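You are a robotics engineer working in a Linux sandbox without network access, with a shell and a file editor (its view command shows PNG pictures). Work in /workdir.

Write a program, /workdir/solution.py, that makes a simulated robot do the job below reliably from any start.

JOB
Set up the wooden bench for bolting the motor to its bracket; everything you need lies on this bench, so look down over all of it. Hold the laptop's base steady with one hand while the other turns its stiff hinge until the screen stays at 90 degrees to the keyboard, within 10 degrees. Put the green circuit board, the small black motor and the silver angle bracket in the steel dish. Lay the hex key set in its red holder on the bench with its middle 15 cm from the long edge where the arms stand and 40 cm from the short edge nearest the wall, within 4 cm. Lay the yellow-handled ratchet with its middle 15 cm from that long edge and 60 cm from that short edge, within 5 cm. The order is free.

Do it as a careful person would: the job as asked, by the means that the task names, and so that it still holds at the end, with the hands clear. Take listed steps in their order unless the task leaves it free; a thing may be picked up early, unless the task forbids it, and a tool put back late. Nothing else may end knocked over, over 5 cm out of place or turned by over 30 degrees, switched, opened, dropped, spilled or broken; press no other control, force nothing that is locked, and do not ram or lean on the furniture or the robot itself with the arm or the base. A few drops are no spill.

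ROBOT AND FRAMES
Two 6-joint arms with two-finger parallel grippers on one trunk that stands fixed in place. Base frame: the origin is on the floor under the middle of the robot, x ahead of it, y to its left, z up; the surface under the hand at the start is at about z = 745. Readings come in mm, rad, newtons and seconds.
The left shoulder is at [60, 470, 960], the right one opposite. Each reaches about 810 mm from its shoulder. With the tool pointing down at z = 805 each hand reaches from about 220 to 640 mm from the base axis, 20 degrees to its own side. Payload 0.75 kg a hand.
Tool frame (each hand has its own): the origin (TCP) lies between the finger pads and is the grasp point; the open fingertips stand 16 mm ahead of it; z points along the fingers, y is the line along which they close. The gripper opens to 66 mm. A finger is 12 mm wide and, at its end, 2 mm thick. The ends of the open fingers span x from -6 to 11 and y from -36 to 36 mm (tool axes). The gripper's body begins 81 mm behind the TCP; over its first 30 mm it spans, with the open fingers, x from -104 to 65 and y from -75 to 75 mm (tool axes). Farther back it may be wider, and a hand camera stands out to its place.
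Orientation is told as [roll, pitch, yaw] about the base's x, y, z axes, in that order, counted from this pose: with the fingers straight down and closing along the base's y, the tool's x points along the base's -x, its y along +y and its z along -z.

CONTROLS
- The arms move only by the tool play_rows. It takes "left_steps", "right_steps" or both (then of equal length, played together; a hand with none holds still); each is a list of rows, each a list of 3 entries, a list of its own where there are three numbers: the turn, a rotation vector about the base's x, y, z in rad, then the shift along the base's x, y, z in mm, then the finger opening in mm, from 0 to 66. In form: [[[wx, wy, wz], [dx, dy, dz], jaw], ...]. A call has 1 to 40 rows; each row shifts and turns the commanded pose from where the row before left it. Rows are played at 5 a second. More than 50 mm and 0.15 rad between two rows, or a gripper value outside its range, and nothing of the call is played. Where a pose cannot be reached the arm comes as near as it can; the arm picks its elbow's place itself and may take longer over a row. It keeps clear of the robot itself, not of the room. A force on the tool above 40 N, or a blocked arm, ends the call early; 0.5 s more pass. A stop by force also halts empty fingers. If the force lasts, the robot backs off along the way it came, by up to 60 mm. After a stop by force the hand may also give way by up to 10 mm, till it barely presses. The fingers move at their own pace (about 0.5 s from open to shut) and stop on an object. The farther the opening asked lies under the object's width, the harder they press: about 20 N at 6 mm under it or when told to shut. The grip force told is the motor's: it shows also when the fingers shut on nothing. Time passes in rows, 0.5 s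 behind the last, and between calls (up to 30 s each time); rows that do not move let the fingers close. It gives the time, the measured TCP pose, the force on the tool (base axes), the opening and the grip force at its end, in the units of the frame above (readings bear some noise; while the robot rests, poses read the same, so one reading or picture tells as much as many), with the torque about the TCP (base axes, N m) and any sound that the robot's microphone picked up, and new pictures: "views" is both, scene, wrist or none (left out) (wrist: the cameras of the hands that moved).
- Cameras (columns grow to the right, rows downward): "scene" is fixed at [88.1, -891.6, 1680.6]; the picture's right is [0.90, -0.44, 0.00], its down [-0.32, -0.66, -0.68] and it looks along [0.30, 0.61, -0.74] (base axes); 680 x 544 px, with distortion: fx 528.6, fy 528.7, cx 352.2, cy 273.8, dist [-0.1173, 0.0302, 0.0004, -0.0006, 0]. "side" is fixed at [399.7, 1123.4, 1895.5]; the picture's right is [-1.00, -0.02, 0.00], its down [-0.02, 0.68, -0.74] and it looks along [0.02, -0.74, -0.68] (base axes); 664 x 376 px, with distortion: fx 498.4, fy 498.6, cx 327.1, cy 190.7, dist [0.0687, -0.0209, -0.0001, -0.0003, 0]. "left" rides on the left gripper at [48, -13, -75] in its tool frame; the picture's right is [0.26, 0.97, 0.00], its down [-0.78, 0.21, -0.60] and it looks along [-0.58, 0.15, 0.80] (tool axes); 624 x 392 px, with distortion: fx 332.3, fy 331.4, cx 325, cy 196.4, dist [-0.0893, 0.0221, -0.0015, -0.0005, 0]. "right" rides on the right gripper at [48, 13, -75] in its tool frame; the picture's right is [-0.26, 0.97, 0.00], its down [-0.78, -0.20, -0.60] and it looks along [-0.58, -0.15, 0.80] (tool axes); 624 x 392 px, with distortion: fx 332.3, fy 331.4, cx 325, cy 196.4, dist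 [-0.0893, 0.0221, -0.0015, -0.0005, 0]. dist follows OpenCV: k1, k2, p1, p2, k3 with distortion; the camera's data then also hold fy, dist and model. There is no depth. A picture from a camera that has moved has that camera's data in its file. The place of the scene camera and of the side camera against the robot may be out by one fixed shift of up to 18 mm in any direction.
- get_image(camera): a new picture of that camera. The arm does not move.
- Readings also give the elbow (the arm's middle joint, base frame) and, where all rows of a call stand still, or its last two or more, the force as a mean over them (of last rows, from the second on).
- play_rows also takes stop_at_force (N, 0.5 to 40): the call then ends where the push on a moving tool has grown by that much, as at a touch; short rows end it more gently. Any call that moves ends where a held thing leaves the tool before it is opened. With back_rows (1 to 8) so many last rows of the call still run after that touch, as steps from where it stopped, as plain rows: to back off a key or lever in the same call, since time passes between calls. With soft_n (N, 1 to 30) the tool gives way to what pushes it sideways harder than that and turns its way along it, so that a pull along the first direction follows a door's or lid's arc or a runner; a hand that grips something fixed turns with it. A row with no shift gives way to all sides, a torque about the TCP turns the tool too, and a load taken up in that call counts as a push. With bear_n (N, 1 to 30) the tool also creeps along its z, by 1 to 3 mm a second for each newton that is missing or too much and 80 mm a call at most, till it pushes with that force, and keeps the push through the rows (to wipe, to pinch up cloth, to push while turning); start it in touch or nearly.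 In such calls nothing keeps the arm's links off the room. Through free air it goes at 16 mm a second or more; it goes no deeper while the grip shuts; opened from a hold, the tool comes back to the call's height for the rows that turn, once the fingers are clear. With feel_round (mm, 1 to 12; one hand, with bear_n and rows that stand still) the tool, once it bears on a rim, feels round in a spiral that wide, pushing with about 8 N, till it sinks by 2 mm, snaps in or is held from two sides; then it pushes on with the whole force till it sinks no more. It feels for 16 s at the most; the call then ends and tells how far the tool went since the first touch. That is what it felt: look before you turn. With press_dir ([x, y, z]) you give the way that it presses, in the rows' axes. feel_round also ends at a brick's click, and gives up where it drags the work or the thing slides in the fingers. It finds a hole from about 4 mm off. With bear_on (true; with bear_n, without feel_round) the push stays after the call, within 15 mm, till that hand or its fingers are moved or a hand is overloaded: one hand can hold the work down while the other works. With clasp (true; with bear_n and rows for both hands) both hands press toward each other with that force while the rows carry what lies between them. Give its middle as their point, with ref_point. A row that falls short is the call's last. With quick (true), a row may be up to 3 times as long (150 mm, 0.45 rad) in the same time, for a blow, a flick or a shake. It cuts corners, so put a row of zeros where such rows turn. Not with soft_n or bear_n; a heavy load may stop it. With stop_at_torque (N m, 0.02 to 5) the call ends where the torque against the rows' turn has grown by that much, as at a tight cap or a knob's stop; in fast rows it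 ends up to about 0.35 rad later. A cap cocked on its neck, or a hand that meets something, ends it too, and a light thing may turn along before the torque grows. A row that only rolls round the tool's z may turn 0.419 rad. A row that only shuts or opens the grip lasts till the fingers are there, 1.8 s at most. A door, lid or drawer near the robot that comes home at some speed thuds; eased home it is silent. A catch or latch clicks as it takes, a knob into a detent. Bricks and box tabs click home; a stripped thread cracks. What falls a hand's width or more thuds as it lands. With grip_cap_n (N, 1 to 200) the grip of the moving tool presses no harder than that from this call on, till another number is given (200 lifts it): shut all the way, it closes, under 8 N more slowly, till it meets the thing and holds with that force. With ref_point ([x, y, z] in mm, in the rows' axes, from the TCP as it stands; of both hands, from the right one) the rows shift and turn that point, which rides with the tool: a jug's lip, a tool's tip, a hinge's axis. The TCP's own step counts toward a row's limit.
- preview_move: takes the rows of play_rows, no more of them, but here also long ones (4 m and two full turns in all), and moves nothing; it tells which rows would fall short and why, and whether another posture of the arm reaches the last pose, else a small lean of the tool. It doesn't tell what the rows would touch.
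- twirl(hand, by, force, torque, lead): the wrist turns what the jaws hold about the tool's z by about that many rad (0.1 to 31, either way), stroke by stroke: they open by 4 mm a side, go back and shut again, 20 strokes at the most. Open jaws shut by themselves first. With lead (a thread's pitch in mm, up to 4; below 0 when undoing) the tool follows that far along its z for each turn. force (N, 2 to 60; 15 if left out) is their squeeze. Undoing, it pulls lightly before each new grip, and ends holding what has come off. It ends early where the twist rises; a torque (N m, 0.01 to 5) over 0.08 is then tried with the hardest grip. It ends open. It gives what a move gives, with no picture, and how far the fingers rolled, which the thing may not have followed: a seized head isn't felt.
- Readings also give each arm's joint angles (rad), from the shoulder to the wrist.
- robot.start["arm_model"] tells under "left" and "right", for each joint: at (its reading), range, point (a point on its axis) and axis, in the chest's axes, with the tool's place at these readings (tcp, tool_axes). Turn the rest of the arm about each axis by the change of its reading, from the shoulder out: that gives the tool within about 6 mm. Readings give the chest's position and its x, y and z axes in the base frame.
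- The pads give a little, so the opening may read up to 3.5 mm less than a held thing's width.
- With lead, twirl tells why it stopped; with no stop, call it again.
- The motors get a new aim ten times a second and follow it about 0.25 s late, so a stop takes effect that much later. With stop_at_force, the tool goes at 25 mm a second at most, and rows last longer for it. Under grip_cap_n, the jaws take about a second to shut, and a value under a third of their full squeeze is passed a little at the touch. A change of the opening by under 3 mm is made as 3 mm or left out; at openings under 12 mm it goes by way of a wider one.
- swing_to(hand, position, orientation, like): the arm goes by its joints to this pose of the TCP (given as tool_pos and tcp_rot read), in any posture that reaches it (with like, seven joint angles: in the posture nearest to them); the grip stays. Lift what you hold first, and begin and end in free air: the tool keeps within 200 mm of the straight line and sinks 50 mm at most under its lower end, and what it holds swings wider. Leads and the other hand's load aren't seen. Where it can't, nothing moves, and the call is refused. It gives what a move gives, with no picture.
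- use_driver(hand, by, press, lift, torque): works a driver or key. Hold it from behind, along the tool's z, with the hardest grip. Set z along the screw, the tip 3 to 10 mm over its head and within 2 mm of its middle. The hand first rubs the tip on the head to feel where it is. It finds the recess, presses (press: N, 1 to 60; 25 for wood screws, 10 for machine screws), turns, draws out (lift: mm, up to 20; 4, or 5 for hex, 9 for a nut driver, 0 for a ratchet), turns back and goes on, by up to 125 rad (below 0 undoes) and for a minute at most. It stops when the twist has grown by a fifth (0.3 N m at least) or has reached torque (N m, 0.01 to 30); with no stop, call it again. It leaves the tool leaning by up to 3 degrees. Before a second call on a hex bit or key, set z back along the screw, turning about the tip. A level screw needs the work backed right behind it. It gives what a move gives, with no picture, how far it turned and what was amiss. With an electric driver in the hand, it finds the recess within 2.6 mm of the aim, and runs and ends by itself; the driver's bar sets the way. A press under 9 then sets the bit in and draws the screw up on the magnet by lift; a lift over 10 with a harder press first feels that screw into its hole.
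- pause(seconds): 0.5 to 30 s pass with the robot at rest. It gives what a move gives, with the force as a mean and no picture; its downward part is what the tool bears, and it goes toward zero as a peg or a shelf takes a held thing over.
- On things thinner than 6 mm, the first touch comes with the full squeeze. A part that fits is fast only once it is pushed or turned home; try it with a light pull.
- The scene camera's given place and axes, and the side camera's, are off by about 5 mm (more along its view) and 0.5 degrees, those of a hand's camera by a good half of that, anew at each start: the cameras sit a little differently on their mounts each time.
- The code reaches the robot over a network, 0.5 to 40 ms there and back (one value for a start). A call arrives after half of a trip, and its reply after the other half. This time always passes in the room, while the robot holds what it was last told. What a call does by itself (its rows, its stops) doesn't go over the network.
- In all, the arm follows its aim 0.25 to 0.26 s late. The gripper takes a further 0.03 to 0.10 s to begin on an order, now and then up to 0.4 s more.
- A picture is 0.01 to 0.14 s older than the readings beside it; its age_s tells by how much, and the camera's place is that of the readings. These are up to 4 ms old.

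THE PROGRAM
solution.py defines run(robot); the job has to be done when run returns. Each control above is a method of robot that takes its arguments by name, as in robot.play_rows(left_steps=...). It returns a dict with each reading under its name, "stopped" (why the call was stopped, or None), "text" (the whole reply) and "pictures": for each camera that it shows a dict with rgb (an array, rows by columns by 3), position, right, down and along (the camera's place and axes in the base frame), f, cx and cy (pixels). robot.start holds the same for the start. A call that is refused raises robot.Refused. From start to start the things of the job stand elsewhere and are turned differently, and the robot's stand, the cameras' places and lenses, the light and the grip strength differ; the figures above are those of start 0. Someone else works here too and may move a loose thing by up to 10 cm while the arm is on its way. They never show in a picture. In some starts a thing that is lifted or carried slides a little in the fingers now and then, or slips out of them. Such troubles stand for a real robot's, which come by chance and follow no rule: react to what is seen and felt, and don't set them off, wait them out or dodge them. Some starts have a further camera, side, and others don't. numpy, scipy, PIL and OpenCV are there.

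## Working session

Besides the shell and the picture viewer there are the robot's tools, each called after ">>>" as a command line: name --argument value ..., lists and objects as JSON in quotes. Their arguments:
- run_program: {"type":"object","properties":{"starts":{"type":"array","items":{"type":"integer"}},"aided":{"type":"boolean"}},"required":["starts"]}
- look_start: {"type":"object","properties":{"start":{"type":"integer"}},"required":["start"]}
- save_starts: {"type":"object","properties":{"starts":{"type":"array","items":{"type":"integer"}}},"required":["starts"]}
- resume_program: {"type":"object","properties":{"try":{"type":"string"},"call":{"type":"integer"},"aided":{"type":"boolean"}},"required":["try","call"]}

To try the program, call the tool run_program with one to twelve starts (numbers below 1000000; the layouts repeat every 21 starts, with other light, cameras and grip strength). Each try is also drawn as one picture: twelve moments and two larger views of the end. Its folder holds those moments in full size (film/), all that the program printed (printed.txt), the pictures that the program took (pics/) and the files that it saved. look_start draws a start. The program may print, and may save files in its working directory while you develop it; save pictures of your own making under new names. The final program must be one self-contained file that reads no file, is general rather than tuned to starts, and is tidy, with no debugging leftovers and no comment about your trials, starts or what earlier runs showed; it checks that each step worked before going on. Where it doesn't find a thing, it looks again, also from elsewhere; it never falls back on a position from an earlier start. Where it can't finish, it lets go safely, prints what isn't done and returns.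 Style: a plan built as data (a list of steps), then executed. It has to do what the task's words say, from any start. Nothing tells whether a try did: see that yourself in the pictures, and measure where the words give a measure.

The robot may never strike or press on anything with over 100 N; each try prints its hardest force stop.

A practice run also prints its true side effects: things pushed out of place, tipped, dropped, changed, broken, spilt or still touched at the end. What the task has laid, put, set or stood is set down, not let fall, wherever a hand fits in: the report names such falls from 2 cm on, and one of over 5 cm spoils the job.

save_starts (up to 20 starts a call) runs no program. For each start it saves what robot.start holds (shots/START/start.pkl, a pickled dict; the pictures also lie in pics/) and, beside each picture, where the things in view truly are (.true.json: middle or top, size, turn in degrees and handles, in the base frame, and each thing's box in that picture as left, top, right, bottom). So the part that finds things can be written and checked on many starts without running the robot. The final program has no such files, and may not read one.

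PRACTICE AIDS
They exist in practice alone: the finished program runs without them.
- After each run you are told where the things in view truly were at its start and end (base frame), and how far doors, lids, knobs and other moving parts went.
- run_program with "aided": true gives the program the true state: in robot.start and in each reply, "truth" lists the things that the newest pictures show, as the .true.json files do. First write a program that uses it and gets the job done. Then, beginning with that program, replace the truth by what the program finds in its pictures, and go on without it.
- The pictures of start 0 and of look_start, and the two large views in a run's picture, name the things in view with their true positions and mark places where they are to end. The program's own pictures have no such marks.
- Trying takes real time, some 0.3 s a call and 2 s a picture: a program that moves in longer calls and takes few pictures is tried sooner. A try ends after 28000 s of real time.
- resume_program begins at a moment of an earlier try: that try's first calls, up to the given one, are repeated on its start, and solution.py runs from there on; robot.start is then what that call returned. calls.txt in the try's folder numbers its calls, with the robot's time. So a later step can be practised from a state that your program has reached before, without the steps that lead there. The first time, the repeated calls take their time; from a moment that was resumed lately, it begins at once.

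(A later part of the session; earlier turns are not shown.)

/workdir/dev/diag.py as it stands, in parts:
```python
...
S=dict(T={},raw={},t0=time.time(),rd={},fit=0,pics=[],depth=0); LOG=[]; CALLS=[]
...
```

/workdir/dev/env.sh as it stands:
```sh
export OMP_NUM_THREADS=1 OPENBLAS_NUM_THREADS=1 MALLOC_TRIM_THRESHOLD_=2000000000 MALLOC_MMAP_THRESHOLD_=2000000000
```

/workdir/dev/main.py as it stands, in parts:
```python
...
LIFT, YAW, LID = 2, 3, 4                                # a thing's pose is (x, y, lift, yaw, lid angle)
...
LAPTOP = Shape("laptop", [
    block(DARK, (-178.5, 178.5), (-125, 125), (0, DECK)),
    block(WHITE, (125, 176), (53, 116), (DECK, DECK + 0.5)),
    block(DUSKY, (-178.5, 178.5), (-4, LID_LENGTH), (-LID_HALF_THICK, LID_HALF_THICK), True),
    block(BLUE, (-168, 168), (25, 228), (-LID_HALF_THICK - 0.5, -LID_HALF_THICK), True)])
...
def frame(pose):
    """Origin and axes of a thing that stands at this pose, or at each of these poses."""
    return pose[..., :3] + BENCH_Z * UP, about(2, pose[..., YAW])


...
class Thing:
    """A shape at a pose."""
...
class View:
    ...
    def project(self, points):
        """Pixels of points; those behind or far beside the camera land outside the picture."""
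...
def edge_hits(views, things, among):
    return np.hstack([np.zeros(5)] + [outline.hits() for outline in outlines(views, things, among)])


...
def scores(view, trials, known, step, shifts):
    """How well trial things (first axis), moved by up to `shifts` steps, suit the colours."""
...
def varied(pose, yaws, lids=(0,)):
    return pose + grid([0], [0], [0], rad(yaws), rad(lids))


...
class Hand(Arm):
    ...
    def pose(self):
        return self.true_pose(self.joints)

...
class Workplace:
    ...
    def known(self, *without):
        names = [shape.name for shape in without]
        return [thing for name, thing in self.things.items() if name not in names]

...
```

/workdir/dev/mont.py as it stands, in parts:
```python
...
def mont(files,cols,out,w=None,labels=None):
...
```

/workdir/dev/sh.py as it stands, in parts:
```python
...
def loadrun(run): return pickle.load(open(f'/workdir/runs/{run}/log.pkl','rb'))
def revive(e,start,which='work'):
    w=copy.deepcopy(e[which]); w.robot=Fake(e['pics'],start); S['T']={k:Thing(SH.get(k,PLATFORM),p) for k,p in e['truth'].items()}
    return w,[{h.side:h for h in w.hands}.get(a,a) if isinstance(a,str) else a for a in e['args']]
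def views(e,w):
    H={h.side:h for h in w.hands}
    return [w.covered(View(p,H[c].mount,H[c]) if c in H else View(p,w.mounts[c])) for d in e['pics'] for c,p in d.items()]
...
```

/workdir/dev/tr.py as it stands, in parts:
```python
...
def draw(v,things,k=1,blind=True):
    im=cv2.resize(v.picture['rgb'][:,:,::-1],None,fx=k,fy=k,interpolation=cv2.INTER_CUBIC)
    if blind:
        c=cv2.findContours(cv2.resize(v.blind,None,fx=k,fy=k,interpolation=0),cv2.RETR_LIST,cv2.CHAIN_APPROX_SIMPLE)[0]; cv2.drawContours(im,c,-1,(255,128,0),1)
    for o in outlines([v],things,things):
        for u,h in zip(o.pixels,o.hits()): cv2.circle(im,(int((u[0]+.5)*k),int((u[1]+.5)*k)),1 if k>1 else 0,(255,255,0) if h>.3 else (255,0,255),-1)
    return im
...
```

```bash
cd /workdir && grep -B7 -A8 STOP runs/026_start264/log.txt | cut -c1-170; echo ----; grep -B9 -A14 "something lies" runs/026_start268/log.txt | cut -c1-170; echo ----;  grep -B6 -A5 STOP runs/026_start270/log.txt | cut -c1-170; echo; grep -h -A1 "left the tool" runs/026*/log.txt | cut -c1-120;  grep -h "let go" runs/026*/log.txt | cut -c1-120
```

```text
[43 225s]   inspect l dis:-5,-2,0° m 0.84 s 0.30 J[ 0.5  0.4 -0.7 -0.3  2.1 -0. ] B[-0.  4.  2.]
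[51 239s]   inspect l dis:-6,-1,0° m 1.55 s 0.41 J[ 0.4  0.6 -0.7 -0.3  2.2  0.1] B[1. 3. 1.]
[51 239s]  put ([476.0, 138.0, 758.0], -45.0, 0, [749.0, 767.0])
[51 239s] move motor right relay lean 27 roll 0 [290.   0.   0.] 30
[54 249s]   inspect r mot:-9,-0,-8° m 1.24 s 0.21 J[ 0.5 -0.4 -0.2 -0.2  2.2 -3.8] B[6. 0. 3.]
[56 254s]   inspect r mot:-9,0,-7° m 1.34 s 0.26 J[ 0.4 -0.5  0.  -0.1  2.2 -3.7] B[ 6. -0.  3.]
[61 264s]  took w 34.4 off [-0.1 -0.5  0.1]
[65 272s]    STOP stopped in row 7 (right hand): the force on the tool passed its limit at 40 N (the readings are from after the
[69 280s]    STOP stopped in row 7 (right hand): the force on the tool passed its limit at 40 N (the readings are from after the
[69 280s] !! put the motor in the dish: the right hand was stopped: stopped in row 7 (right hand): the force on the tool passed its limit at 40 N (the readings are from a
[71 285s]   let go right [211. -76. 788.] 45.5
[77 295s]   calibrate l 0.71 J[ 0.3  0.6 -1.   0.2  2.2  0. ] B[-2.  4.  1.] [3.5 0.6 2.2] ben:-5,-2,0° lap:-7,-3,0°,lid90/89
[80 304s]   calibrate r 0.54 J[ 0.2 -0.4  0.   0.3  2.1 -3.4] B[4. 3. 3.] [-0.6  0.6  3.3] ben:-6,-2,0° lap:-7,-4,0°,lid90/89
[80 304s] loose 4 mot:-8,-3,0°
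[80 304s] move motor right relay lean 27 roll 0 [290.   0.   0.] 30
[82 313s]   inspect r mot:-9,2,0° m 1.43 s 0.51 J[ 0.1 -0.5  0.3  0.3  1.9 -3.5] B[5. 3. 4.]
[84 318s]   inspect r mot:-8,2,1° m 1.41 s 0.44 J[-0.  -0.4  0.4  0.3  1.8 -3.5] B[5. 3. 3.]
----
[46 231s]   inspect l dis:-2,3,0° m 1.02 s 0.49 J[-0.1 -0.7  0.7 -1.8  1.   1.3] B[ 1. -0. -2.]
[54 245s]   inspect l dis:-3,1,0° m 1.37 s 0.48 J[-0.1 -0.8  0.8 -1.8  0.8  1.3] B[ 1. -0. -3.]
[54 245s]  put ([444.0, 333.0, 760.0], 0.0, 4, [749.0, 770.0])
[54 245s] move motor right relay lean 0 roll 0 [365. -50.   0.] 180
[57 258s]   inspect r mot:7,-0,-4° m 1.56 s 0.53 J[ 2.7  0.2 -0.1 -6.6 -1.3 -0.1] B[5. 2. 1.]
[59 261s]   inspect r mot:7,-1,-3° m 1.56 s 0.51 J[ 2.7  0.2  0.  -6.8 -1.3 -0.1] B[6. 2. 2.]
[64 271s]  took w 34.6 off [-0.7 -0.5 -0.1]
[77 303s]   inspect r mot:7,-4,1° m 1.63 s 0.68 J[ 2.8  0.2  0.  -6.9 -1.2 -0. ] B[6. 2. 3.]
[77 303s]  put ([288.0, -228.0, 774.0], 5.0, 0, [745.0, 803.0])
[77 303s] !! put the motor in the dish: something lies where the motor is to go
[77 303s] move motor right relay lean 0 roll 0 [365. -50.   0.] 90
[79 307s]   inspect r mot:6,-5,1° m 1.66 s 0.68 J[ 2.9 -0.1  0.1 -6.8 -1.3  0. ] B[5. 1. 3.]
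[81 310s]   inspect r mot:6,-4,1° m 1.61 s 0.61 J[ 2.8 -0.   0.2 -6.8 -1.3  0.1] B[5. 0. 4.]
[86 319s]  took w 34.6 off [ 0.4  3.4 -0.7]
[95 336s]   inspect r mot:7,-2,1° m 1.71 s 0.66 J[ 3.   0.2  0.2 -6.8 -1.1  0.2] B[ 5. -1.  3.]
[95 336s]  put ([359.0, -47.0, 774.0], 89.0, 0, [745.0, 803.0])
[95 336s] move motor left final lean 14 roll 0 [440. 295.   4.] 631
[98 345s]   inspect l mot:5,-5,1° m 1.52 s 0.69 J[-0.2 -0.5  0.7 -2.1  0.7  1.2] B[ 1. -2. -2.]
[100 348s]   inspect l mot:5,-5,1° m 1.47 s 0.67 J[-0.2 -0.5  0.7 -2.   0.6  1.2] B[ 1. -2. -2.]
[106 358s]  took w 33.5 off [1.  1.2 0.8]
[108 366s]   inspect l dis:-3,0,0° m 0.98 s 0.86 J[-0.2 -0.5  0.8 -2.2  0.5  1.1] B[ 2. -1. -3.]
[117 381s]   inspect l dis:-3,4,0° m 1.51 s 0.50 J[-0.2 -0.6  0.8 -2.3  0.6  1.2] B[ 2.  0. -2.]
[117 381s]  put ([444.0, 284.0, 779.0], -89.0, 3, [749.0, 809.0])
[117 381s] move angle bracket left final lean 14 roll 0 [433. 336.  22.] 631
----
[39 200s]   inspect l dis:2,3,0° m 1.06 s 0.69 J[ 0.2  0.3 -0.6 -2.   1.1  2.2] B[-1.  2.  1.]
[47 215s]   inspect l dis:1,2,0° m 1.56 s 0.40 J[ 0.2  0.4 -0.6 -1.8  1.2  2.3] B[0. 1. 0.]
[47 215s]  put ([434.0, 277.0, 758.0], -133.0, 0, [749.0, 767.0])
[47 215s] move motor left final lean 14 roll 0 [462. 254.   4.] 406
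[49 221s]   inspect l mot:0,-4,-3° m 1.58 s 0.63 J[ 0.3  0.4 -0.5 -1.8  1.   2.2] B[0. 2. 0.]
[51 225s]   inspect l mot:0,-4,-2° m 1.40 s 0.58 J[ 0.4  0.5 -0.5 -1.8  0.8  2.2] B[0. 2. 0.]
[57 236s]    STOP stopped in row 5 (left hand): the force on the tool passed its limit at 40 N (the readings are from after the 
[57 236s]  took w 33.6 off [-0.5 -2.5 -0.1]
[59 243s]   inspect l dis:2,1,0° m 1.11 s 0.59 J[ 0.3  0.3 -0.4 -1.7  0.7  2.3] B[-0.  2. -1.]
[67 257s]   inspect l dis:3,2,0° m 1.61 s 0.62 J[ 0.3  0.3 -0.3 -1.8  0.6  2.2] B[-1.  3. -1.]
[67 257s]  put ([462.0, 251.0, 779.0], 48.0, 3, [749.0, 809.0])
[67 257s] move angle bracket right relay lean 14 roll 0 [315.   0.   0.] 180
--
[108 365s]   inspect l key:-5,12,-0° m 1.53 s 0.62 J[ 0.6 -0.1 -0.  -1.7  0.9  1.9] B[-1.  5. -2.]
[108 365s]  put ([303.0, -13.0, 759.0], -89.0, 0, [745.0, 773.0])
[108 365s] move ratchet right final lean 0 roll 0 [ 298. -199.    0.] 300
[111 384s]   inspect r rat:-7,3,1° m 1.28 s 0.50 J[-1.5  0.8 -0.9  4.9  0.1 -0.6] B[-6. -3.  3.]
[113 389s]   inspect r rat:-7,3,1° m 1.08 s 0.37 J[-1.5  0.9 -0.8  4.9  0.2 -0.5] B[-6. -3.  3.]
[118 400s]  took w 22.2 off [-2.2 -1.2 -0. ]
[123 410s]    STOP stopped in row 5 (right hand): the force on the tool passed its limit at 40 N (the readings are from after the
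[128 417s]   inspect r rat:-8,8,-0° m 1.20 s 0.55 J[-1.5  0.8 -0.8  4.9  0.2 -0.5] B[-7. -3.  3.]
[128 417s]  put ([302.0, -207.0, 761.0], -60.0, 0, [745.0, 777.0])
[131 425s]  measure lap:-3,2,0°,lid93/92
[133 425s]  measure key:-5,4,-0°
[135 425s]  measure rat:-4,4,-0°

[135 418s]    STOP stopped in row 5 (left hand): the held thing left the tool; the commanded pose is now the measured on
[135 418s] !! lay the hex key set at its place: what the left hand held has slipped
--
[39 193s]    STOP stopped in row 8 (left hand): the held thing left the tool; the commanded pose is now the measured one
[39 193s] !! put the circuit board in the dish: what the left hand held has slipped
--
[146 451s]    STOP stopped in row 7 (left hand): the held thing left the tool; the commanded pose is now the measured on
[146 451s] !! lay the hex key set at its place: what the left hand held has slipped
--
[185 571s]    STOP stopped in row 8 (right hand): the held thing left the tool; the commanded pose is now the measured o
[185 571s] !! lay the ratchet at its place: what the right hand held has slipped
--
[142 459s]    STOP stopped in row 4 (right hand): the held thing left the tool; the commanded pose is now the measured o
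[142 459s] !! lay the ratchet at its place: what the right hand held has slipped
[71 285s]   let go right [211. -76. 788.] 45.5
[136 420s]   let go left [336. 229. 812.] 12.1
[40 194s]   let go left [484. -12. 887.] 12.0
[147 452s]   let go left [252. 299. 810.] 11.9
[186 572s]   let go right [ 451. -424.  803.] 11.9
[143 461s]   let go right [ 362. -349.  808.] 11.9
```

```bash
cd /workdir/dev && . ./env.sh && cat > cl.py <<'E'
"""cl.py RUN side a b : readings of calls a..b"""
from sh import *
L,C,st=loadrun(sys.argv[1]); s=sys.argv[2]
for n in range(int(sys.argv[3]),int(sys.argv[4])+1):
    name,k,d=C[n-1]
    if name!='play_rows' or s+'_steps' not in k: print(n,name,list(k)); continue
    r=k[s+'_steps']
    print(n,len(r),'cmd',np.sum([x[1] for x in r],0),'jaw',r[0][2],'pos',np.array(d[s+'_tool_pos']),'F',np.array(d[s+'_force']),'w',d[s+'_grip_width'],'q',np.round(np.delete(d[s+'_joint angles'],2),2).tolist(),(d['stopped'] or '')[:40])
E
python cl.py 026_start264 right 57 72; python cl.py 026_start264 right 85 96; echo; python cl.py 026_start268 right 60 77; echo; python cl.py 026_start270 left 52 58;  python cl.py 026_start270 right 118 126
```

```text
57 6 cmd [ -6.9   2.7 -26. ] jaw 61.0 pos [218.9 -80.1 789.6] F [2.6 2.3 5.5] w 60.7 q [0.99, 0.59, 1.73, 0.51, 1.01, -2.17] 
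58 5 cmd [ -7.8  -1.4 -17.1] jaw 61.0 pos [210.6 -81.4 772. ] F [1.4 0.2 5.5] w 60.7 q [1.0, 0.63, 1.74, 0.53, 0.99, -2.19] 
59 4 cmd [-1.6  2.2 -5.4] jaw 61.0 pos [209.2 -79.6 766.7] F [ 1.  -0.6  4.5] w 60.7 q [1.0, 0.64, 1.74, 0.53, 0.96, -2.18] 
60 3 cmd [0. 0. 0.] jaw 0.0 pos [209.5 -79.1 766.4] F [ 0.4 -0.6  7. ] w 35.1 q [1.0, 0.64, 1.74, 0.53, 0.96, -2.18] 
61 8 cmd [ 5.8  9.5 59.4] jaw 0.0 pos [210.7 -79.  804.3] F [ -2.1  -1.9 -10.7] w 34.4 q [1.0, 0.57, 1.72, 0.49, 1.06, -2.13] 
62 10 cmd [85.  73.7 -8.2] jaw 0.0 pos [294.4   0.2 809.4] F [-10.2 -14.5   2.3] w 34.4 q [0.97, 0.65, 1.54, 0.55, 0.78, -1.4] 
63 6 cmd [ -4.8  -8.1 -22. ] jaw 0.0 pos [294.4  -1.2 802.2] F [-5.1 -6.3 12.7] w 34.4 q [0.96, 0.66, 1.55, 0.62, 0.77, -1.47] 
64 6 cmd [  4.8   4.4 -19.8] jaw 0.0 pos [298.3   5.7 796.7] F [-12.  -19.5  24.8] w 34.4 q [0.95, 0.69, 1.53, 0.64, 0.75, -1.5] 
65 9 cmd [-11.2 -12.9 -37.1] jaw 0.0 pos [298.8   6.4 788. ] F [ 3.1  4.3 -0.1] w 34.4 q [0.96, 0.7, 1.54, 0.65, 0.72, -1.51] stopped in row 7 (right hand): the force
66 10 cmd [-91.8 -87.3  25.3] jaw 0.0 pos [209.1 -82.1 806. ] F [  9.3  14.  -11.6] w 34.4 q [1.0, 0.56, 1.73, 0.51, 1.08, -2.14] 
67 6 cmd [ -1.8   0.9 -27.1] jaw 0.0 pos [208.8 -78.2 795.3] F [2.9 2.9 3.7] w 34.4 q [1.0, 0.57, 1.75, 0.52, 1.0, -2.16] 
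68 6 cmd [  6.6   4.5 -15.9] jaw 0.0 pos [211.7 -74.2 786.1] F [ -8.  -15.   16.7] w 34.4 q [1.0, 0.6, 1.73, 0.53, 0.99, -2.17] 
69 8 cmd [ -8.2 -11.9 -26.6] jaw 0.0 pos [211.2 -74.2 780.8] F [-3.9 -4.7 -1.4] w 33.7 q [1.0, 0.61, 1.74, 0.55, 0.98, -2.19] stopped in row 7 (right hand): the force
70 15 cmd [0. 0. 0.] jaw 0.0 pos [211.5 -73.5 780.7] F [-1.9 -3.7  9.6] w 33.7 q [1.0, 0.61, 1.74, 0.55, 0.98, -2.19] 
71 3 cmd [0. 0. 0.] jaw 45.7 pos [212.3 -72.8 779.8] F [-1.5 -3.9  5.2] w 45.5 q [1.0, 0.62, 1.74, 0.55, 0.97, -2.19] 
72 7 cmd [20.6 -1.6 42.8] jaw 45.7 pos [227.5 -79.  803.8] F [-1.5 -0.4 -8.4] w 45.5 q [0.96, 0.58, 1.7, 0.51, 1.06, -2.17] 
85 6 cmd [ -7.7   5.4 -18.4] jaw 61.0 pos [221.6 -76.8 785.5] F [4.  2.6 4.7] w 60.7 q [0.98, 0.62, 1.7, 0.51, 1.02, -2.16] 
86 5 cmd [ -6.    1.3 -10.9] jaw 61.0 pos [216.  -75.4 775.8] F [4.  4.5 5.8] w 60.7 q [1.0, 0.64, 1.72, 0.53, 0.99, -2.17] 
87 4 cmd [-3.1  0.5 -8. ] jaw 61.0 pos [211.4 -75.6 767.1] F [ 0.6 -0.3  4.3] w 60.7 q [1.0, 0.65, 1.72, 0.53, 0.97, -2.17] 
88 3 cmd [0. 0. 0.] jaw 0.0 pos [211.6 -75.4 767. ] F [4.3 4.3 7.7] w 34.4 q [1.0, 0.65, 1.72, 0.53, 0.97, -2.17] 
89 8 cmd [ 5.8  9.3 59.6] jaw 0.0 pos [211.9 -74.6 804.8] F [ -0.4  -0.2 -11.2] w 34.4 q [1.01, 0.57, 1.71, 0.49, 1.06, -2.11] 
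90 10 cmd [81.8 68.4 -8.2] jaw 0.0 pos [292.4  -2.6 810.9] F [ -9.7 -13.9   3.6] w 34.4 q [0.96, 0.64, 1.55, 0.55, 0.79, -1.43] 
91 6 cmd [ -4.7  -5.5 -22. ] jaw 0.0 pos [291.5  -3.7 793.8] F [3.  3.6 4.1] w 34.4 q [0.96, 0.68, 1.56, 0.6, 0.76, -1.48] 
92 5 cmd [  4.2   6.2 -11.5] jaw 0.0 pos [293.9  -1.8 777.6] F [-10.2 -13.4   3.7] w 34.4 q [0.96, 0.72, 1.54, 0.63, 0.74, -1.52] 
93 7 cmd [ -9.1  -6.6 -17.6] jaw 0.0 pos [290.1  -3.6 768.7] F [4.3 3.4 9. ] w 34.4 q [0.96, 0.73, 1.56, 0.65, 0.72, -1.54] 
94 5 cmd [ 5.6  3.2 -5.9] jaw 0.0 pos [292.1   0.2 768.4] F [ -8.8 -15.5  16.4] w 34.4 q [0.96, 0.74, 1.55, 0.65, 0.72, -1.54] 
95 3 cmd [0. 0. 0.] jaw 44.0 pos [292.2   0.2 768.5] F [-0.3  0.2  0.1] w 44.4 q [0.96, 0.74, 1.55, 0.65, 0.72, -1.54] 
96 8 cmd [  7.9 -13.2  58.4] jaw 44.0 pos [297.9 -17.  798. ] F [ 9.5 13.5 -9.4] w 44.4 q [0.93, 0.66, 1.58, 0.61, 0.79, -1.51] 

60 6 cmd [  0.8  -2.1 -25.4] jaw 61.0 pos [ 285.4 -238.3  793.6] F [-3.3 -2.6  5.2] w 61.0 q [0.75, 0.29, 2.2, 0.12, 0.67, 2.27] 
61 5 cmd [  5.2   6.5 -10.4] jaw 61.0 pos [ 286.4 -237.3  780.8] F [-8.9 -8.6  6.5] w 61.0 q [0.76, 0.33, 2.19, 0.12, 0.64, 2.26] 
62 5 cmd [ -5.1  -6.  -10.9] jaw 61.0 pos [ 286.1 -237.6  773.7] F [3.8 4.1 6.9] w 61.0 q [0.76, 0.35, 2.2, 0.12, 0.61, 2.26] 
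63 3 cmd [0. 0. 0.] jaw 0.0 pos [ 285.9 -238.1  772.8] F [2.9 1.9 7.8] w 33.5 q [0.76, 0.35, 2.2, 0.12, 0.61, 2.27] 
64 8 cmd [ 6.8  9.6 56.2] jaw 0.0 pos [ 286.1 -235.9  813.3] F [  0.3  -0.6 -12.7] w 34.6 q [0.76, 0.24, 2.17, 0.11, 0.75, 2.28] 
65 31 cmd [ 70.8 175.6 -10.1] jaw 0.0 pos [359.4 -55.2 811.1] F [-15.4 -19.5  -0.2] w 34.6 q [0.9, 0.78, 1.22, 0.12, 1.22, -0.62] 
66 5 cmd [ 2.3 -0.4 -0.8] jaw 0.0 pos [360.5 -57.7 795.6] F [15.2 17.2 -4. ] w 34.6 q [0.9, 0.76, 1.31, 0.12, 1.1, -0.63] 
67 6 cmd [ -1.3   2.7 -25.1] jaw 0.0 pos [362.9 -54.5 794.6] F [ -8.  -12.2  10.7] w 34.6 q [0.9, 0.76, 1.31, 0.11, 1.07, -0.62] 
68 7 cmd [  1.3  -1.4 -22. ] jaw 0.0 pos [367.9 -49.  789.8] F [-15.5 -21.   24. ] w 33.5 q [0.9, 0.77, 1.3, 0.12, 1.04, -0.62] 
69 28 cmd [ -79.3 -182.    52.8] jaw 0.0 pos [ 282.8 -235.6  812.6] F [11.5 11.9 -8.7] w 33.5 q [0.76, 0.26, 2.15, 0.11, 0.8, 2.3] 
70 6 cmd [ -1.7  -5.  -24.8] jaw 0.0 pos [ 285.2 -237.6  799.6] F [2.7 3.  4.5] w 33.5 q [0.75, 0.28, 2.19, 0.12, 0.7, 2.26] 
71 5 cmd [ -1.    0.2 -17.2] jaw 0.0 pos [ 285.3 -238.   786.9] F [-0.3 -2.6 19.5] w 33.5 q [0.76, 0.3, 2.2, 0.11, 0.64, 2.28] 
72 6 cmd [  8.1   4.6 -14.1] jaw 0.0 pos [ 289.4 -233.4  775.9] F [-10.9  -8.6  29.4] w 33.5 q [0.76, 0.34, 2.19, 0.13, 0.6, 2.26] 
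73 3 cmd [0. 0. 0.] jaw 44.0 pos [ 287.1 -236.8  765.8] F [-8.2 -5.8  6. ] w 43.5 q [0.76, 0.38, 2.19, 0.13, 0.59, 2.27] 
74 8 cmd [ 3.6  9.4 55.3] jaw 44.0 pos [ 288.6 -231.7  810.1] F [ -1.3  -1.4 -11.4] w 43.5 q [0.76, 0.25, 2.17, 0.12, 0.72, 2.27] 
75 7 cmd [-10.8  24.   48.7] jaw 44.0 pos [ 280.5 -207.1  858.1] F [ -0.3  -2.3 -10.6] w 43.5 q [0.82, 0.18, 2.07, 0.12, 0.92, 2.33] 
76 3 cmd [0. 0. 0.] jaw 66.0 pos [ 280.2 -205.7  858.7] F [-0.2  0.3 -9.5] w 65.6 q [0.82, 0.18, 2.06, 0.12, 0.92, 2.34] 
77 get_image ['camera']

52 6 cmd [  5.3  -9.3 -20.4] jaw 61.0 pos [ 311.2 -102.6  796.7] F [-11.1  24.7   3.7] w 60.9 q [1.14, 1.0, 0.85, 0.06, 1.03, -0.16] 
53 5 cmd [ -0.7  -1.  -12. ] jaw 61.0 pos [ 312.3 -105.1  785.9] F [-12.9  29.3   2.6] w 60.9 q [1.14, 1.04, 0.8, 0.06, 1.05, -0.15] 
54 4 cmd [ 0.  -5.5 -7.3] jaw 61.0 pos [ 312.7 -109.3  777.8] F [-9.7 23.1  4.3] w 60.9 q [1.14, 1.06, 0.78, 0.06, 1.03, -0.16] 
55 3 cmd [0. 0. 0.] jaw 0.0 pos [ 313.  -110.2  777.9] F [-13.2  29.1   2.6] w 33.6 q [1.14, 1.07, 0.77, 0.06, 1.03, -0.16] 
56 8 cmd [ 1.6 -1.9 61.6] jaw 0.0 pos [ 310.2 -106.6  804. ] F [ -0.3   2.4 -10.3] w 33.6 q [1.15, 1.04, 0.74, 0.05, 1.13, -0.14] 
57 5 cmd [4.2 0.4 8.5] jaw 0.0 pos [ 313.6 -109.8  818.8] F [ 4.6 -9.7  0.7] w 33.6 q [1.14, 1.01, 0.75, 0.07, 1.11, -0.16] stopped in row 5 (left hand): the force 
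58 21 cmd [148.8 360.9  48.5] jaw 0.0 pos [460.3 247.8 863.7] F [15.9 -9.  -6.1] w 33.6 q [0.46, 0.35, 1.8, 0.14, 0.75, -0.4] 
118 8 cmd [11.3  4.7 54.1] jaw 0.0 pos [ 309.3 -316.3  805.8] F [ -2.   -2.2 -12.6] w 22.2 q [0.59, 0.18, 2.32, -0.09, 0.65, 0.46] 
119 13 cmd [-16.7 122.4  -9.1] jaw 0.0 pos [ 297.1 -193.9  804.8] F [ -8.6 -12.5   0.2] w 22.2 q [0.9, 0.36, 2.02, -0.11, 0.79, 1.95] 
120 6 cmd [ -2.5  -3.2 -18.1] jaw 0.0 pos [ 297.1 -192.   789.6] F [2.1 3.4 3.1] w 22.2 q [0.9, 0.38, 2.05, -0.09, 0.71, 1.94] 
121 5 cmd [  5.8   8.  -10.7] jaw 0.0 pos [ 299.5 -189.2  777.4] F [-8.9 -8.8  3.6] w 22.2 q [0.89, 0.42, 2.04, -0.08, 0.67, 1.92] 
122 7 cmd [ -9.8  -7.4 -18.3] jaw 0.0 pos [ 295.2 -191.7  765. ] F [ 4.8  4.3 16.5] w 22.2 q [0.9, 0.45, 2.05, -0.09, 0.63, 1.93] 
123 5 cmd [ 4.7  4.4 -6.7] jaw 0.0 pos [ 295.4 -191.5  764.8] F [1.2 2.4 4.1] w 22.2 q [0.9, 0.45, 2.05, -0.09, 0.64, 1.93] stopped in row 5 (right hand): the force
124 3 cmd [0. 0. 0.] jaw 35.0 pos [ 295.2 -191.5  764.8] F [1.2 3.6 0.2] w 35.4 q [0.9, 0.45, 2.05, -0.09, 0.63, 1.93] 
125 7 cmd [ 4.9  2.6 45.6] jaw 35.0 pos [ 296.7 -192.8  800.8] F [ -2.8  -2.8 -10.5] w 35.4 q [0.89, 0.36, 2.04, -0.08, 0.74, 1.92] 
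126 8 cmd [-13.4  24.7  50.2] jaw 35.0 pos [ 286.4 -168.6  849.7] F [ 0.2 -2.4 -9.6] w 35.4 q [0.97, 0.28, 1.95, -0.09, 0.91, 1.99] 
```

```bash
cd /workdir/dev && . ./env.sh && cut -c1-170 ../runs/026_start269/log.txt | grep -v inspect | head -52; python cl.py 026_start269 left 55 100
```

```text
[4 10s] furniture 2 ben:-0,2,-0° lap:-0,3,1°,lid144/130
[6 37s]   calibrate l 0.39 J[ 0.1  1.5 -1.9 -0.3  3.3  0.4] B[ 0. -2.  2.] [-5.2 -2.3  2.2] ben:3,1,0° lap:-1,5,1°,lid145/130
[9 48s]   calibrate r 0.45 J[ 1.7  0.8 -0.6 -3.4  1.2 -1.4] B[ 1.  4. -1.] [ 1.8  0.6 -5.5] ben:3,-1,-0° lap:-2,3,1°,lid145/130
[9 48s] loose 4 dis:0,3,0° hex key set:none boa:-1,3,-1° rat:-4,3,-0° mot:-3,3,-1° bra:-1,2,0°
[12 73s]   calibrate l 0.46 J[ 0.2  1.3 -2.   0.8  3.1  0.7] B[7. 4. 1.] [-5.2 -2.3  2.2] ben:2,2,0° lap:-4,6,1°,lid144/130
[15 83s]   calibrate r 0.56 J[ 1.4  0.3 -0.2 -3.6  1.1 -1.6] B[ 3.  8. -1.] [ 1.8  0.6 -5.5] ben:2,-0,0° lap:-4,5,1°,lid145/130
[15 83s] loose 6 key:0,2,-1°
[15 83s] lid holder right [555.  63. 776.] lean 50 spot [-103.3  210.     0. ] lean 80
[15 83s] move circuit board left final lean 14 roll 0 [290. 226.   0.] 90
[20 112s] !! turn the laptop's screen to 90 degrees: the circuit board lies otherwise than planned
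[20 112s] lid holder right [556.  63. 776.] lean 50 spot [-103.3  210.     0. ] lean 80
[20 112s] move circuit board left final lean 14 roll 0 [275. 213.   0.] 0
[29 143s]  took w 29.0 off [-0.9 -0.2  0.3]
[38 157s]  put ([277.0, 209.0, 754.0], 1.0, 0, [745.0, 763.0])
[38 157s] lid holder right [556.  64. 776.] lean 50 spot [-103.3  210.     0. ] lean 80
[38 157s] move angle bracket left final lean 0 roll 0 [335.  34.   0.] 45
[47 180s]  took w 2.0 off [ 3.7 -3.7  2.2]
[56 196s]  put ([338.0, 28.0, 760.0], 46.0, 0, [745.0, 775.0])
[56 196s] lid holder right [571.  52. 776.] lean 50 spot [-103.3  210.     0. ] lean 80
[56 196s] slide laptop left [-43. -53.   0.] [720. 465. 766.] lean 28 [ 0.4  0.2 -0.9] ([641.0, 296.0, 754.0], -130.0, 0, [745.0, 764.0])
[59 205s]  measure lap:-2,6,1°,lid145/130
[60 205s]   calibrate l 0.79 J[ 0.   0.5 -0.9  1.   1.9  0.8] B[7. 8. 1.] [-5.2 -2.3  2.2] ben:2,1,0° lap:-3,5,1°,lid145/130
[71 250s]    STOP stopped in row 4 (left hand): the force on the tool passed its limit at 40 N (the readings are from after the 
[76 260s]    STOP stopped in row 5 (left hand): the force on the tool passed its limit at 40 N (the readings are from after the 
[80 268s]    STOP stopped in row 7 (left hand): the force on the tool passed its limit at 40 N (the readings are from after the 
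[85 277s]    STOP stopped in row 3 (left hand): the force on the tool passed its limit at 40 N (the readings are from after the 
[89 281s]  measure lap:-1,6,1°,lid141/135
[89 281s]  slid ([617.0, 267.0, 754.0], -129.0, 0, [745.0, 764.0])
[89 281s] lid holder right [575.  45. 778.] lean 44 spot [-103.3  210.     0. ] lean 80
[89 281s] slide laptop left [-24. -30.   0.] [698. 440. 767.] lean 20 [ 0.3 -0.  -0.9] ([617.0, 267.0, 754.0], -129.0, 0, [745.0, 764.0])
[92 304s]  measure lap:-1,5,1°,lid135/135
[93 304s]   calibrate l 0.65 J[ 0.   0.5 -0.9  1.1  1.9  0.9] B[6. 8. 1.] [-5.2 -2.3  2.2] ben:2,1,0° lap:-1,5,1°,lid135/135
[108 351s]  measure lap:-1,4,0°,lid135/135
[108 351s]  slid ([606.0, 251.0, 754.0], -129.0, 0, [745.0, 764.0])
[108 351s] lid holder right [579.  50. 776.] lean 50 spot [-103.3  210.     0. ] lean 80
[112 384s]  measure lap:-1,4,0°,lid135/135
[113 384s]   calibrate r 0.41 J[ 0.8  0.   0.3 -3.8  0.1 -2.1] B[-4.  9. -1.] [ 1.8  0.6 -5.5] ben:2,0,0° lap:-1,4,0°,lid135/135
[118 427s]   calibrate l 0.67 J[ 0.1  0.3 -0.7  0.9  2.   0.9] B[6. 6. 1.] [-5.2 -2.3  2.2] ben:2,0,0° lap:-1,5,0°,lid135/135
[121 434s]  measure lap:-1,5,0°,lid92/92
[128 473s]  measure lap:-1,5,0°,lid91/91
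[128 473s] slide laptop left [28. 35. -0.] [474. 118. 772.] lean 20 [ 0.3  0.2 -0.9] ([606.0, 251.0, 754.0], -129.0, 0, [745.0, 764.0])
[131 498s]  measure lap:-1,5,0°,lid91/91
[132 498s]   calibrate l FAILED J[ 0.1  0.3 -0.7  0.9  2.   0.9] B[6. 6. 1.] [-5.2 -2.3  2.2] ben:2,0,0° lap:-1,5,0°,lid91/91
[146 541s]  measure lap:-3,6,-0°,lid91/91
[146 541s]  slid ([630.0, 284.0, 754.0], -128.0, 0, [745.0, 764.0])
[146 541s] move circuit board left final lean 0 roll 0 [331. 407.   4.] 360
[155 583s]  took w 29.0 off [-3.   3.9 -1.8]
[166 604s]  put ([330.0, 406.0, 759.0], 0.0, 3, [749.0, 770.0])
[166 604s] move motor left final lean 14 roll 0 [331. 372.   4.] 180
[176 632s]  took w 33.7 off [ 0.5  1.1 -1.2]
[187 658s]  put ([334.0, 368.0, 779.0], 90.0, 3, [749.0, 809.0])
[187 658s] move angle bracket left final lean 0 roll 0 [322. 415.  22.] 270
55 3 cmd [0. 0. 0.] jaw 66.0 pos [304.7  19.  864.7] F [ 5.8 -9.9 -5.1] w 66.0 q [1.08, 0.63, 1.3, -0.02, 1.18, 1.85] 
56 get_image ['camera']
57 20 cmd [428.8 466.4 -61.5] jaw 0.0 pos [732.  477.6 817.8] F [-29.1   0.    3.5] w 0.0 q [0.03, 1.05, 0.74, -0.19, 0.9, 0.43] 
58 get_image ['camera']
59 get_image ['camera']
60 get_image ['camera']
61 7 cmd [ -6.5  -6.3 -28.9] jaw 0.0 pos [726.4 474.6 788.4] F [-7.1  0.2  2. ] w 0.0 q [0.05, 1.06, 0.82, -0.26, 0.81, 0.5] 
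62 5 cmd [ 9.8  4.3 -3. ] jaw 0.0 pos [736.4 476.9 787.8] F [ 1.4 -1.3  3.6] w 0.0 q [0.04, 1.09, 0.77, -0.27, 0.8, 0.51] 
63 7 cmd [-10.9  -6.7 -26.9] jaw 0.0 pos [727.9 474.7 767.8] F [-10.7   2.9   6.9] w 0.0 q [0.05, 1.09, 0.83, -0.28, 0.75, 0.52] 
64 11 cmd [ -1.7 -13.7  22.2] jaw 0.0 pos [724.1 474.1 770.5] F [36.8  4.  -6.5] w 0.0 q [0.05, 1.07, 0.88, -0.3, 0.73, 0.56] 
65 7 cmd [ -5.8 -15.    0.9] jaw 0.0 pos [719.4 472.  772.6] F [36.1  8.8 -6.1] w 0.0 q [0.06, 1.04, 0.92, -0.3, 0.72, 0.57] 
66 7 cmd [ -3.4 -14.9   0.8] jaw 0.0 pos [716.6 467.5 774.7] F [19.3 13.2 -6. ] w 0.0 q [0.07, 1.03, 0.94, -0.33, 0.72, 0.58] 
67 7 cmd [ -5.  -15.8  -2.5] jaw 0.0 pos [713.9 461.4 775.9] F [17.5 17.1 -4. ] w 0.0 q [0.08, 1.02, 0.96, -0.33, 0.71, 0.6] 
68 7 cmd [ -6.5 -14.5  -2.6] jaw 0.0 pos [710.1 454.6 778. ] F [32.9 17.5 -0.6] w 0.0 q [0.09, 0.99, 1.0, -0.33, 0.69, 0.62] 
69 7 cmd [ -4.  -10.1   2.2] jaw 0.0 pos [707.9 450.2 779.1] F [33.5 16.7 -5.1] w 0.0 q [0.1, 0.98, 1.02, -0.36, 0.68, 0.63] 
70 7 cmd [ -7.5 -12.9  -3.4] jaw 0.0 pos [702.9 443.8 781.1] F [25.3 22.1  0.2] w 0.0 q [0.11, 0.96, 1.05, -0.36, 0.67, 0.66] 
71 7 cmd [ -9.3 -12.1 -11.4] jaw 0.0 pos [701.  443.7 781.7] F [-17.3   2.2   2.2] w 0.0 q [0.11, 0.95, 1.07, -0.36, 0.66, 0.67] stopped in row 4 (left hand): the force 
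72 10 cmd [-11.3 -15.7 -22.7] jaw 0.0 pos [701.5 442.2 780.4] F [-4.8  6.6  8.2] w 0.0 q [0.11, 0.96, 1.08, -0.38, 0.65, 0.68] 
73 7 cmd [ -7.8 -13.1  -7.1] jaw 0.0 pos [701.2 442.  780.5] F [22.6  9.2  6.8] w 0.0 q [0.11, 0.95, 1.08, -0.38, 0.64, 0.7] 
74 7 cmd [ -8. -13.  -8.] jaw 0.0 pos [699.  440.3 780.6] F [31.7 12.7  6.5] w 0.0 q [0.12, 0.95, 1.09, -0.37, 0.65, 0.68] 
75 7 cmd [ -8.2 -12.8  -8. ] jaw 0.0 pos [696.8 439.2 780.7] F [31.4 18.  11.9] w 0.0 q [0.12, 0.94, 1.1, -0.37, 0.65, 0.7] 
76 7 cmd [ -6.1 -12.5  -7.5] jaw 0.0 pos [695.8 440.1 781.3] F [-16.5   1.7   0.8] w 0.0 q [0.12, 0.94, 1.1, -0.37, 0.65, 0.7] stopped in row 5 (left hand): the force 
77 10 cmd [-10.7 -17.  -22.7] jaw 0.0 pos [697.3 437.8 781.3] F [22.   4.1  8. ] w 0.0 q [0.12, 0.94, 1.11, -0.39, 0.63, 0.7] 
78 7 cmd [ -7.5 -13.2  -9.4] jaw 0.0 pos [696.6 437.4 781.6] F [10.5 12.8  8.9] w 0.0 q [0.12, 0.94, 1.11, -0.39, 0.64, 0.71] 
79 7 cmd [ -8.  -13.   -9.4] jaw 0.0 pos [696.3 436.9 781.6] F [33.8 12.6 11.3] w 0.0 q [0.12, 0.94, 1.11, -0.39, 0.64, 0.71] 
80 7 cmd [ -8.7 -12.5  -9.2] jaw 0.0 pos [693.7 437.1 781.8] F [-14.    2.4  -0.1] w 0.0 q [0.12, 0.93, 1.12, -0.39, 0.64, 0.72] stopped in row 7 (left hand): the force 
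81 10 cmd [-12.9 -15.7 -23.4] jaw 0.0 pos [694.1 436.2 781.7] F [9.1 4.8 6.1] w 0.0 q [0.13, 0.93, 1.12, -0.4, 0.64, 0.72] 
82 7 cmd [ -6.5 -14.2  -9.1] jaw 0.0 pos [694.1 435.8 781.8] F [12.6 12.4  6.6] w 0.0 q [0.13, 0.93, 1.13, -0.39, 0.63, 0.71] 
83 7 cmd [ -7.2 -13.7  -9.1] jaw 0.0 pos [693.3 434.9 781.8] F [19.8 14.6 10.9] w 0.0 q [0.13, 0.93, 1.13, -0.39, 0.64, 0.72] 
84 7 cmd [ -7.6 -13.4  -8.8] jaw 0.0 pos [693.1 434.8 781.7] F [29.1 19.4 13.7] w 0.0 q [0.13, 0.93, 1.13, -0.39, 0.64, 0.73] 
85 7 cmd [ -7.7 -13.4  -8.6] jaw 0.0 pos [692.4 435.9 781.7] F [-11.9   2.1  -0.2] w 0.0 q [0.13, 0.92, 1.13, -0.39, 0.64, 0.73] stopped in row 3 (left hand): the force 
86 6 cmd [13.2 19.7 -7.2] jaw 0.0 pos [706.6 453.  781.3] F [-24.2   2.4   3.2] w 0.0 q [0.09, 0.98, 1.02, -0.32, 0.69, 0.61] 
87 9 cmd [ 4.6  0.  70.7] jaw 0.0 pos [707.2 452.9 821.4] F [10.6 -2.3 -9.2] w 0.0 q [0.09, 0.92, 0.98, -0.28, 0.8, 0.55] 
88 get_image ['camera']
89 get_image ['camera']
90 7 cmd [ -4.1  -1.4 -24. ] jaw 0.0 pos [708.9 452.3 828.6] F [-28.4   0.6   0.9] w 0.0 q [0.02, 0.98, 0.81, 0.01, 0.98, -0.04] 
91 get_image ['camera']
92 get_image ['camera']
93 get_image ['camera']
94 7 cmd [ -3.9  -4.2 -38.3] jaw 0.0 pos [705.8 450.2 792.9] F [-4.9  1.1  4.9] w 0.0 q [0.03, 1.02, 0.84, -0.01, 0.91, -0.04] 
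95 6 cmd [ 8.6  5.  -7.1] jaw 0.0 pos [712.7 452.9 782.5] F [-25.9   0.    4.7] w 0.0 q [0.03, 1.06, 0.81, -0.01, 0.89, -0.04] 
96 6 cmd [ -9.5  -5.9 -20. ] jaw 0.0 pos [705.  449.7 764.8] F [17.7 -0.5  5.9] w 0.0 q [0.04, 1.06, 0.86, -0.01, 0.85, -0.03] 
97 5 cmd [ 8.1  5.9 11.2] jaw 0.0 pos [711.4 452.4 774.6] F [-28.7   0.1   3.4] w 0.0 q [0.03, 1.08, 0.79, -0.01, 0.9, -0.04] 
98 5 cmd [ 0.5 -3.6  9.8] jaw 0.0 pos [708.6 452.7 765.2] F [28.  -0.3 -2.8] w 0.0 q [0.03, 1.07, 0.84, -0.02, 0.85, -0.03] 
99 7 cmd [ -8.5 -13.7   4.1] jaw 0.0 pos [701.5 446.5 767.1] F [33.7  2.4 -7.9] w 0.0 q [0.04, 1.03, 0.91, -0.02, 0.82, -0.01] 
100 7 cmd [ -6.3 -12.6   2.5] jaw 0.0 pos [697.8 443.5 772.7] F [35.8  5.7 -8.8] w 0.0 q [0.05, 1.0, 0.97, -0.04, 0.78, 0.0] 
```

```bash
cd /workdir/dev && . ./env.sh && grep -h "furniture" ../runs/02[56]*/log.txt | cut -c1-100 && python - <<'E'
from sh import *
L,C,st=loadrun('026_start269')
e=[e for e in L if e['n']==59][-1]
w,_=revive(e,st,'after')
ims=[]
for v in views(e,w):
    for th in (w.known(),list(S['T'].values())):
        im=draw(v,th,3); c=(v.project(frame(w[LAPTOP].pose)[0]+[-80,60,50])*3).astype(int)
        x,y=max(c[0]-330,0),max(c[1]-280,0); ims.append(im[y:y+560,x:x+660])
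mont(ims,2,'/workdir/dev/m.png',660)
E
```

```text
[3 10s] furniture 1 ben:0,1,0° lap:1,-3,0°,lid131/130
[3 10s] furniture 1 ben:2,1,0° lap:2,2,0°,lid131/130
[3 9s] furniture 1 ben:-0,1,-0° lap:-1,-2,1°,lid130/130
[3 10s] furniture 1 ben:-1,-7,-0° lap:-6,-5,0°,lid128/130
[3 10s] furniture 1 ben:2,-0,0° lap:1,1,-0°,lid130/130
[3 10s] furniture 1 ben:1,-1,-0° lap:1,-3,1°,lid131/130
[3 10s] furniture 1 ben:4,8,-0° lap:0,12,1°,lid131/130
[3 10s] furniture 1 ben:2,-2,0° lap:-2,0,0°,lid133/130
[3 10s] furniture 1 ben:0,1,-0° lap:-6,1,0°,lid132/130
[3 10s] furniture 1 ben:1,0,0° lap:-0,0,1°,lid130/130
[3 10s] furniture 1 ben:-2,-6,0° lap:-1,-4,-0°,lid130/130
[3 10s] furniture 1 ben:-1,0,0° lap:-0,-0,1°,lid146/130
[4 10s] furniture 2 ben:-1,-3,0° lap:-2,-2,-0°,lid129/130
[4 11s] furniture 2 ben:-2,-0,0° lap:-4,-2,0°,lid130/130
[4 13s] furniture 2 ben:-1,0,0° lap:-0,2,1°,lid130/130
[4 12s] furniture 2 ben:0,3,-0° lap:1,3,1°,lid130/130
[4 10s] furniture 2 ben:3,1,0° lap:0,1,-0°,lid131/130
[4 10s] furniture 2 ben:-1,-1,0° lap:-1,1,1°,lid131/130
[4 10s] furniture 2 ben:-0,2,-0° lap:-0,3,1°,lid144/130
[4 10s] furniture 2 ben:0,3,0° lap:-0,4,0°,lid130/130
[4 11s] furniture 2 ben:-1,-2,-0° lap:-2,-2,0°,lid130/130
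[4 10s] furniture 2 ben:1,0,0° lap:-0,2,-0°,lid130/130
[4 11s] furniture 2 ben:1,0,-0° lap:1,-1,0°,lid131/130
[4 11s] furniture 2 ben:-4,-4,-0° lap:-7,-6,-0°,lid129/130
```

View /workdir/dev/m.png

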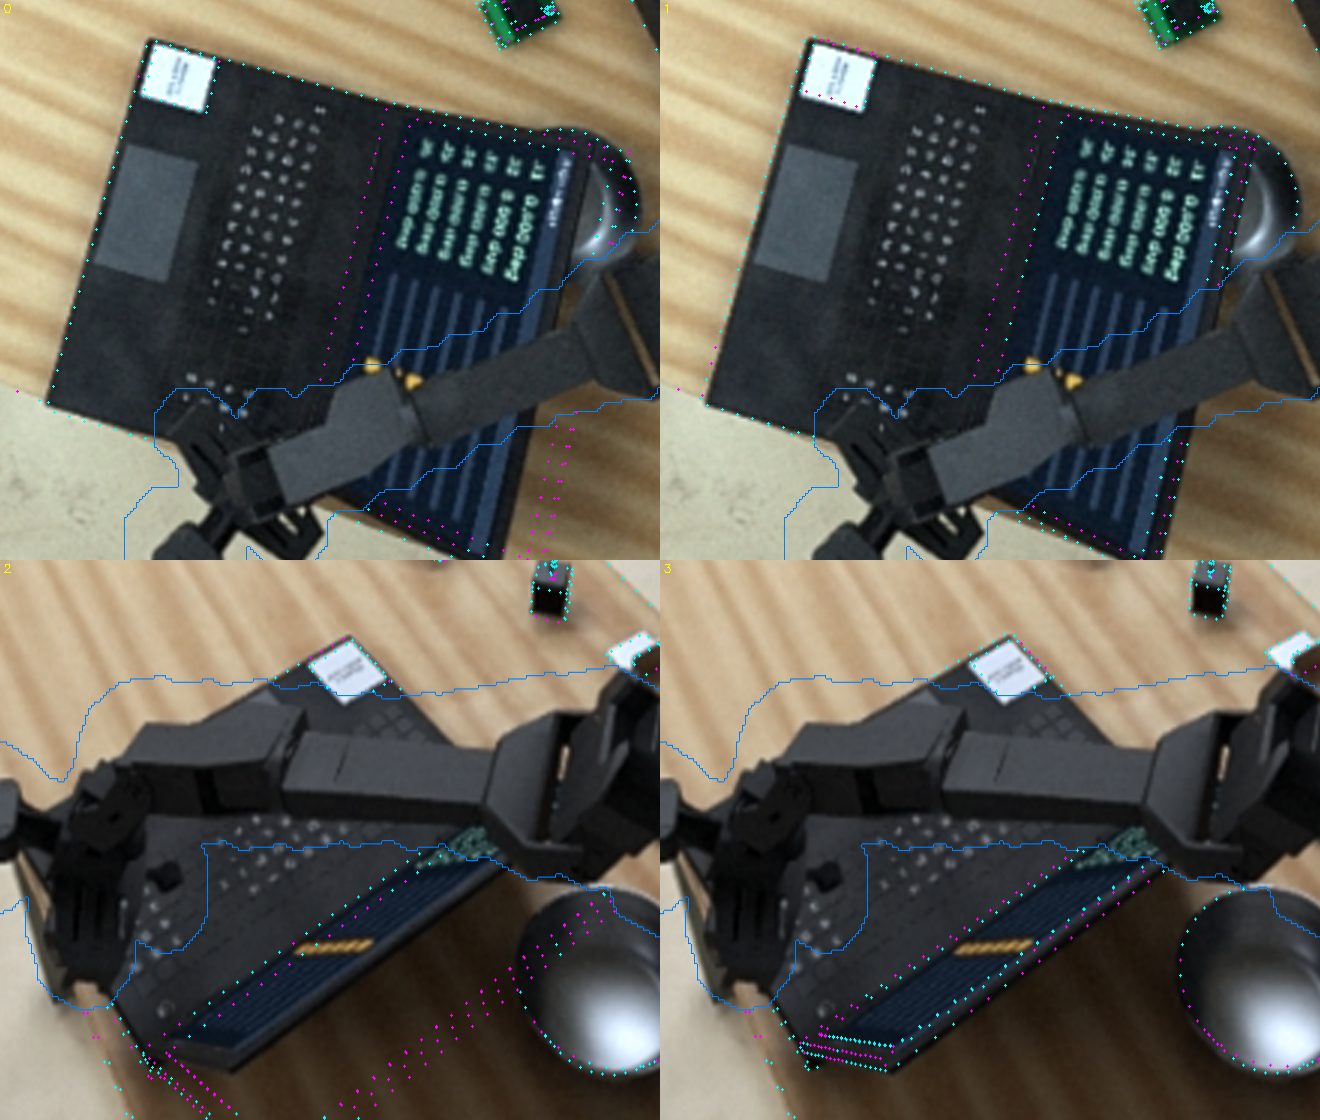

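```bash
cd /workdir/dev && . ./env.sh && cat > j11.py <<'E'
from sh import *
import glob,os
A=np.arange(45,150,2.); D=[]
for r in sorted(glob.glob('/workdir/runs/0*/log.pkl'))[int(sys.argv[1])::2]:
    run=r.split('/')[-2]
    try: L,C,st=loadrun(run)
    except Exception as e: print(run,'skip',e); continue
    es=[e for e in L if e['call']=='measure' and e['args'][0].name=='laptop']
    for e in es[:2]+es[2:][-1:]:
        try:
            w,_=revive(e,st,'after'); V=views(e,w)
            tr_=np.degrees(S['T']['laptop'].pose[LID]); known=w.known(LAPTOP)
            trials=[Thing(LAPTOP,p) for p in varied(w[LAPTOP].pose*[1,1,1,1,0],[0],A)]
            col=[scores(v,trials,known,6,np.zeros(2,int))[:,0,0] for v in V]
            H=[[edge_hits([v],[t],known+[t])[5:] for t in trials] for v in V]
            D.append(dict(run=run,n=e['n'],true=tr_,est=np.degrees(w[LAPTOP].pose[LID]),col=np.array(col),hit=np.array([[h.sum() for h in x] for x in H]),cnt=np.array([[len(h) for h in x] for x in H])))
        except Exception as x: print(run,'err',repr(x)[:80]); break
pickle.dump(D,open(f'j11_{sys.argv[1]}.pkl','wb')); print(len(D))
E
(timeout 570 python j11.py 0 > a.txt 2>&1 &) ; timeout 570 python j11.py 1 | tail -5; sleep 15; tail -5 a.txt
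```

```text
84
```

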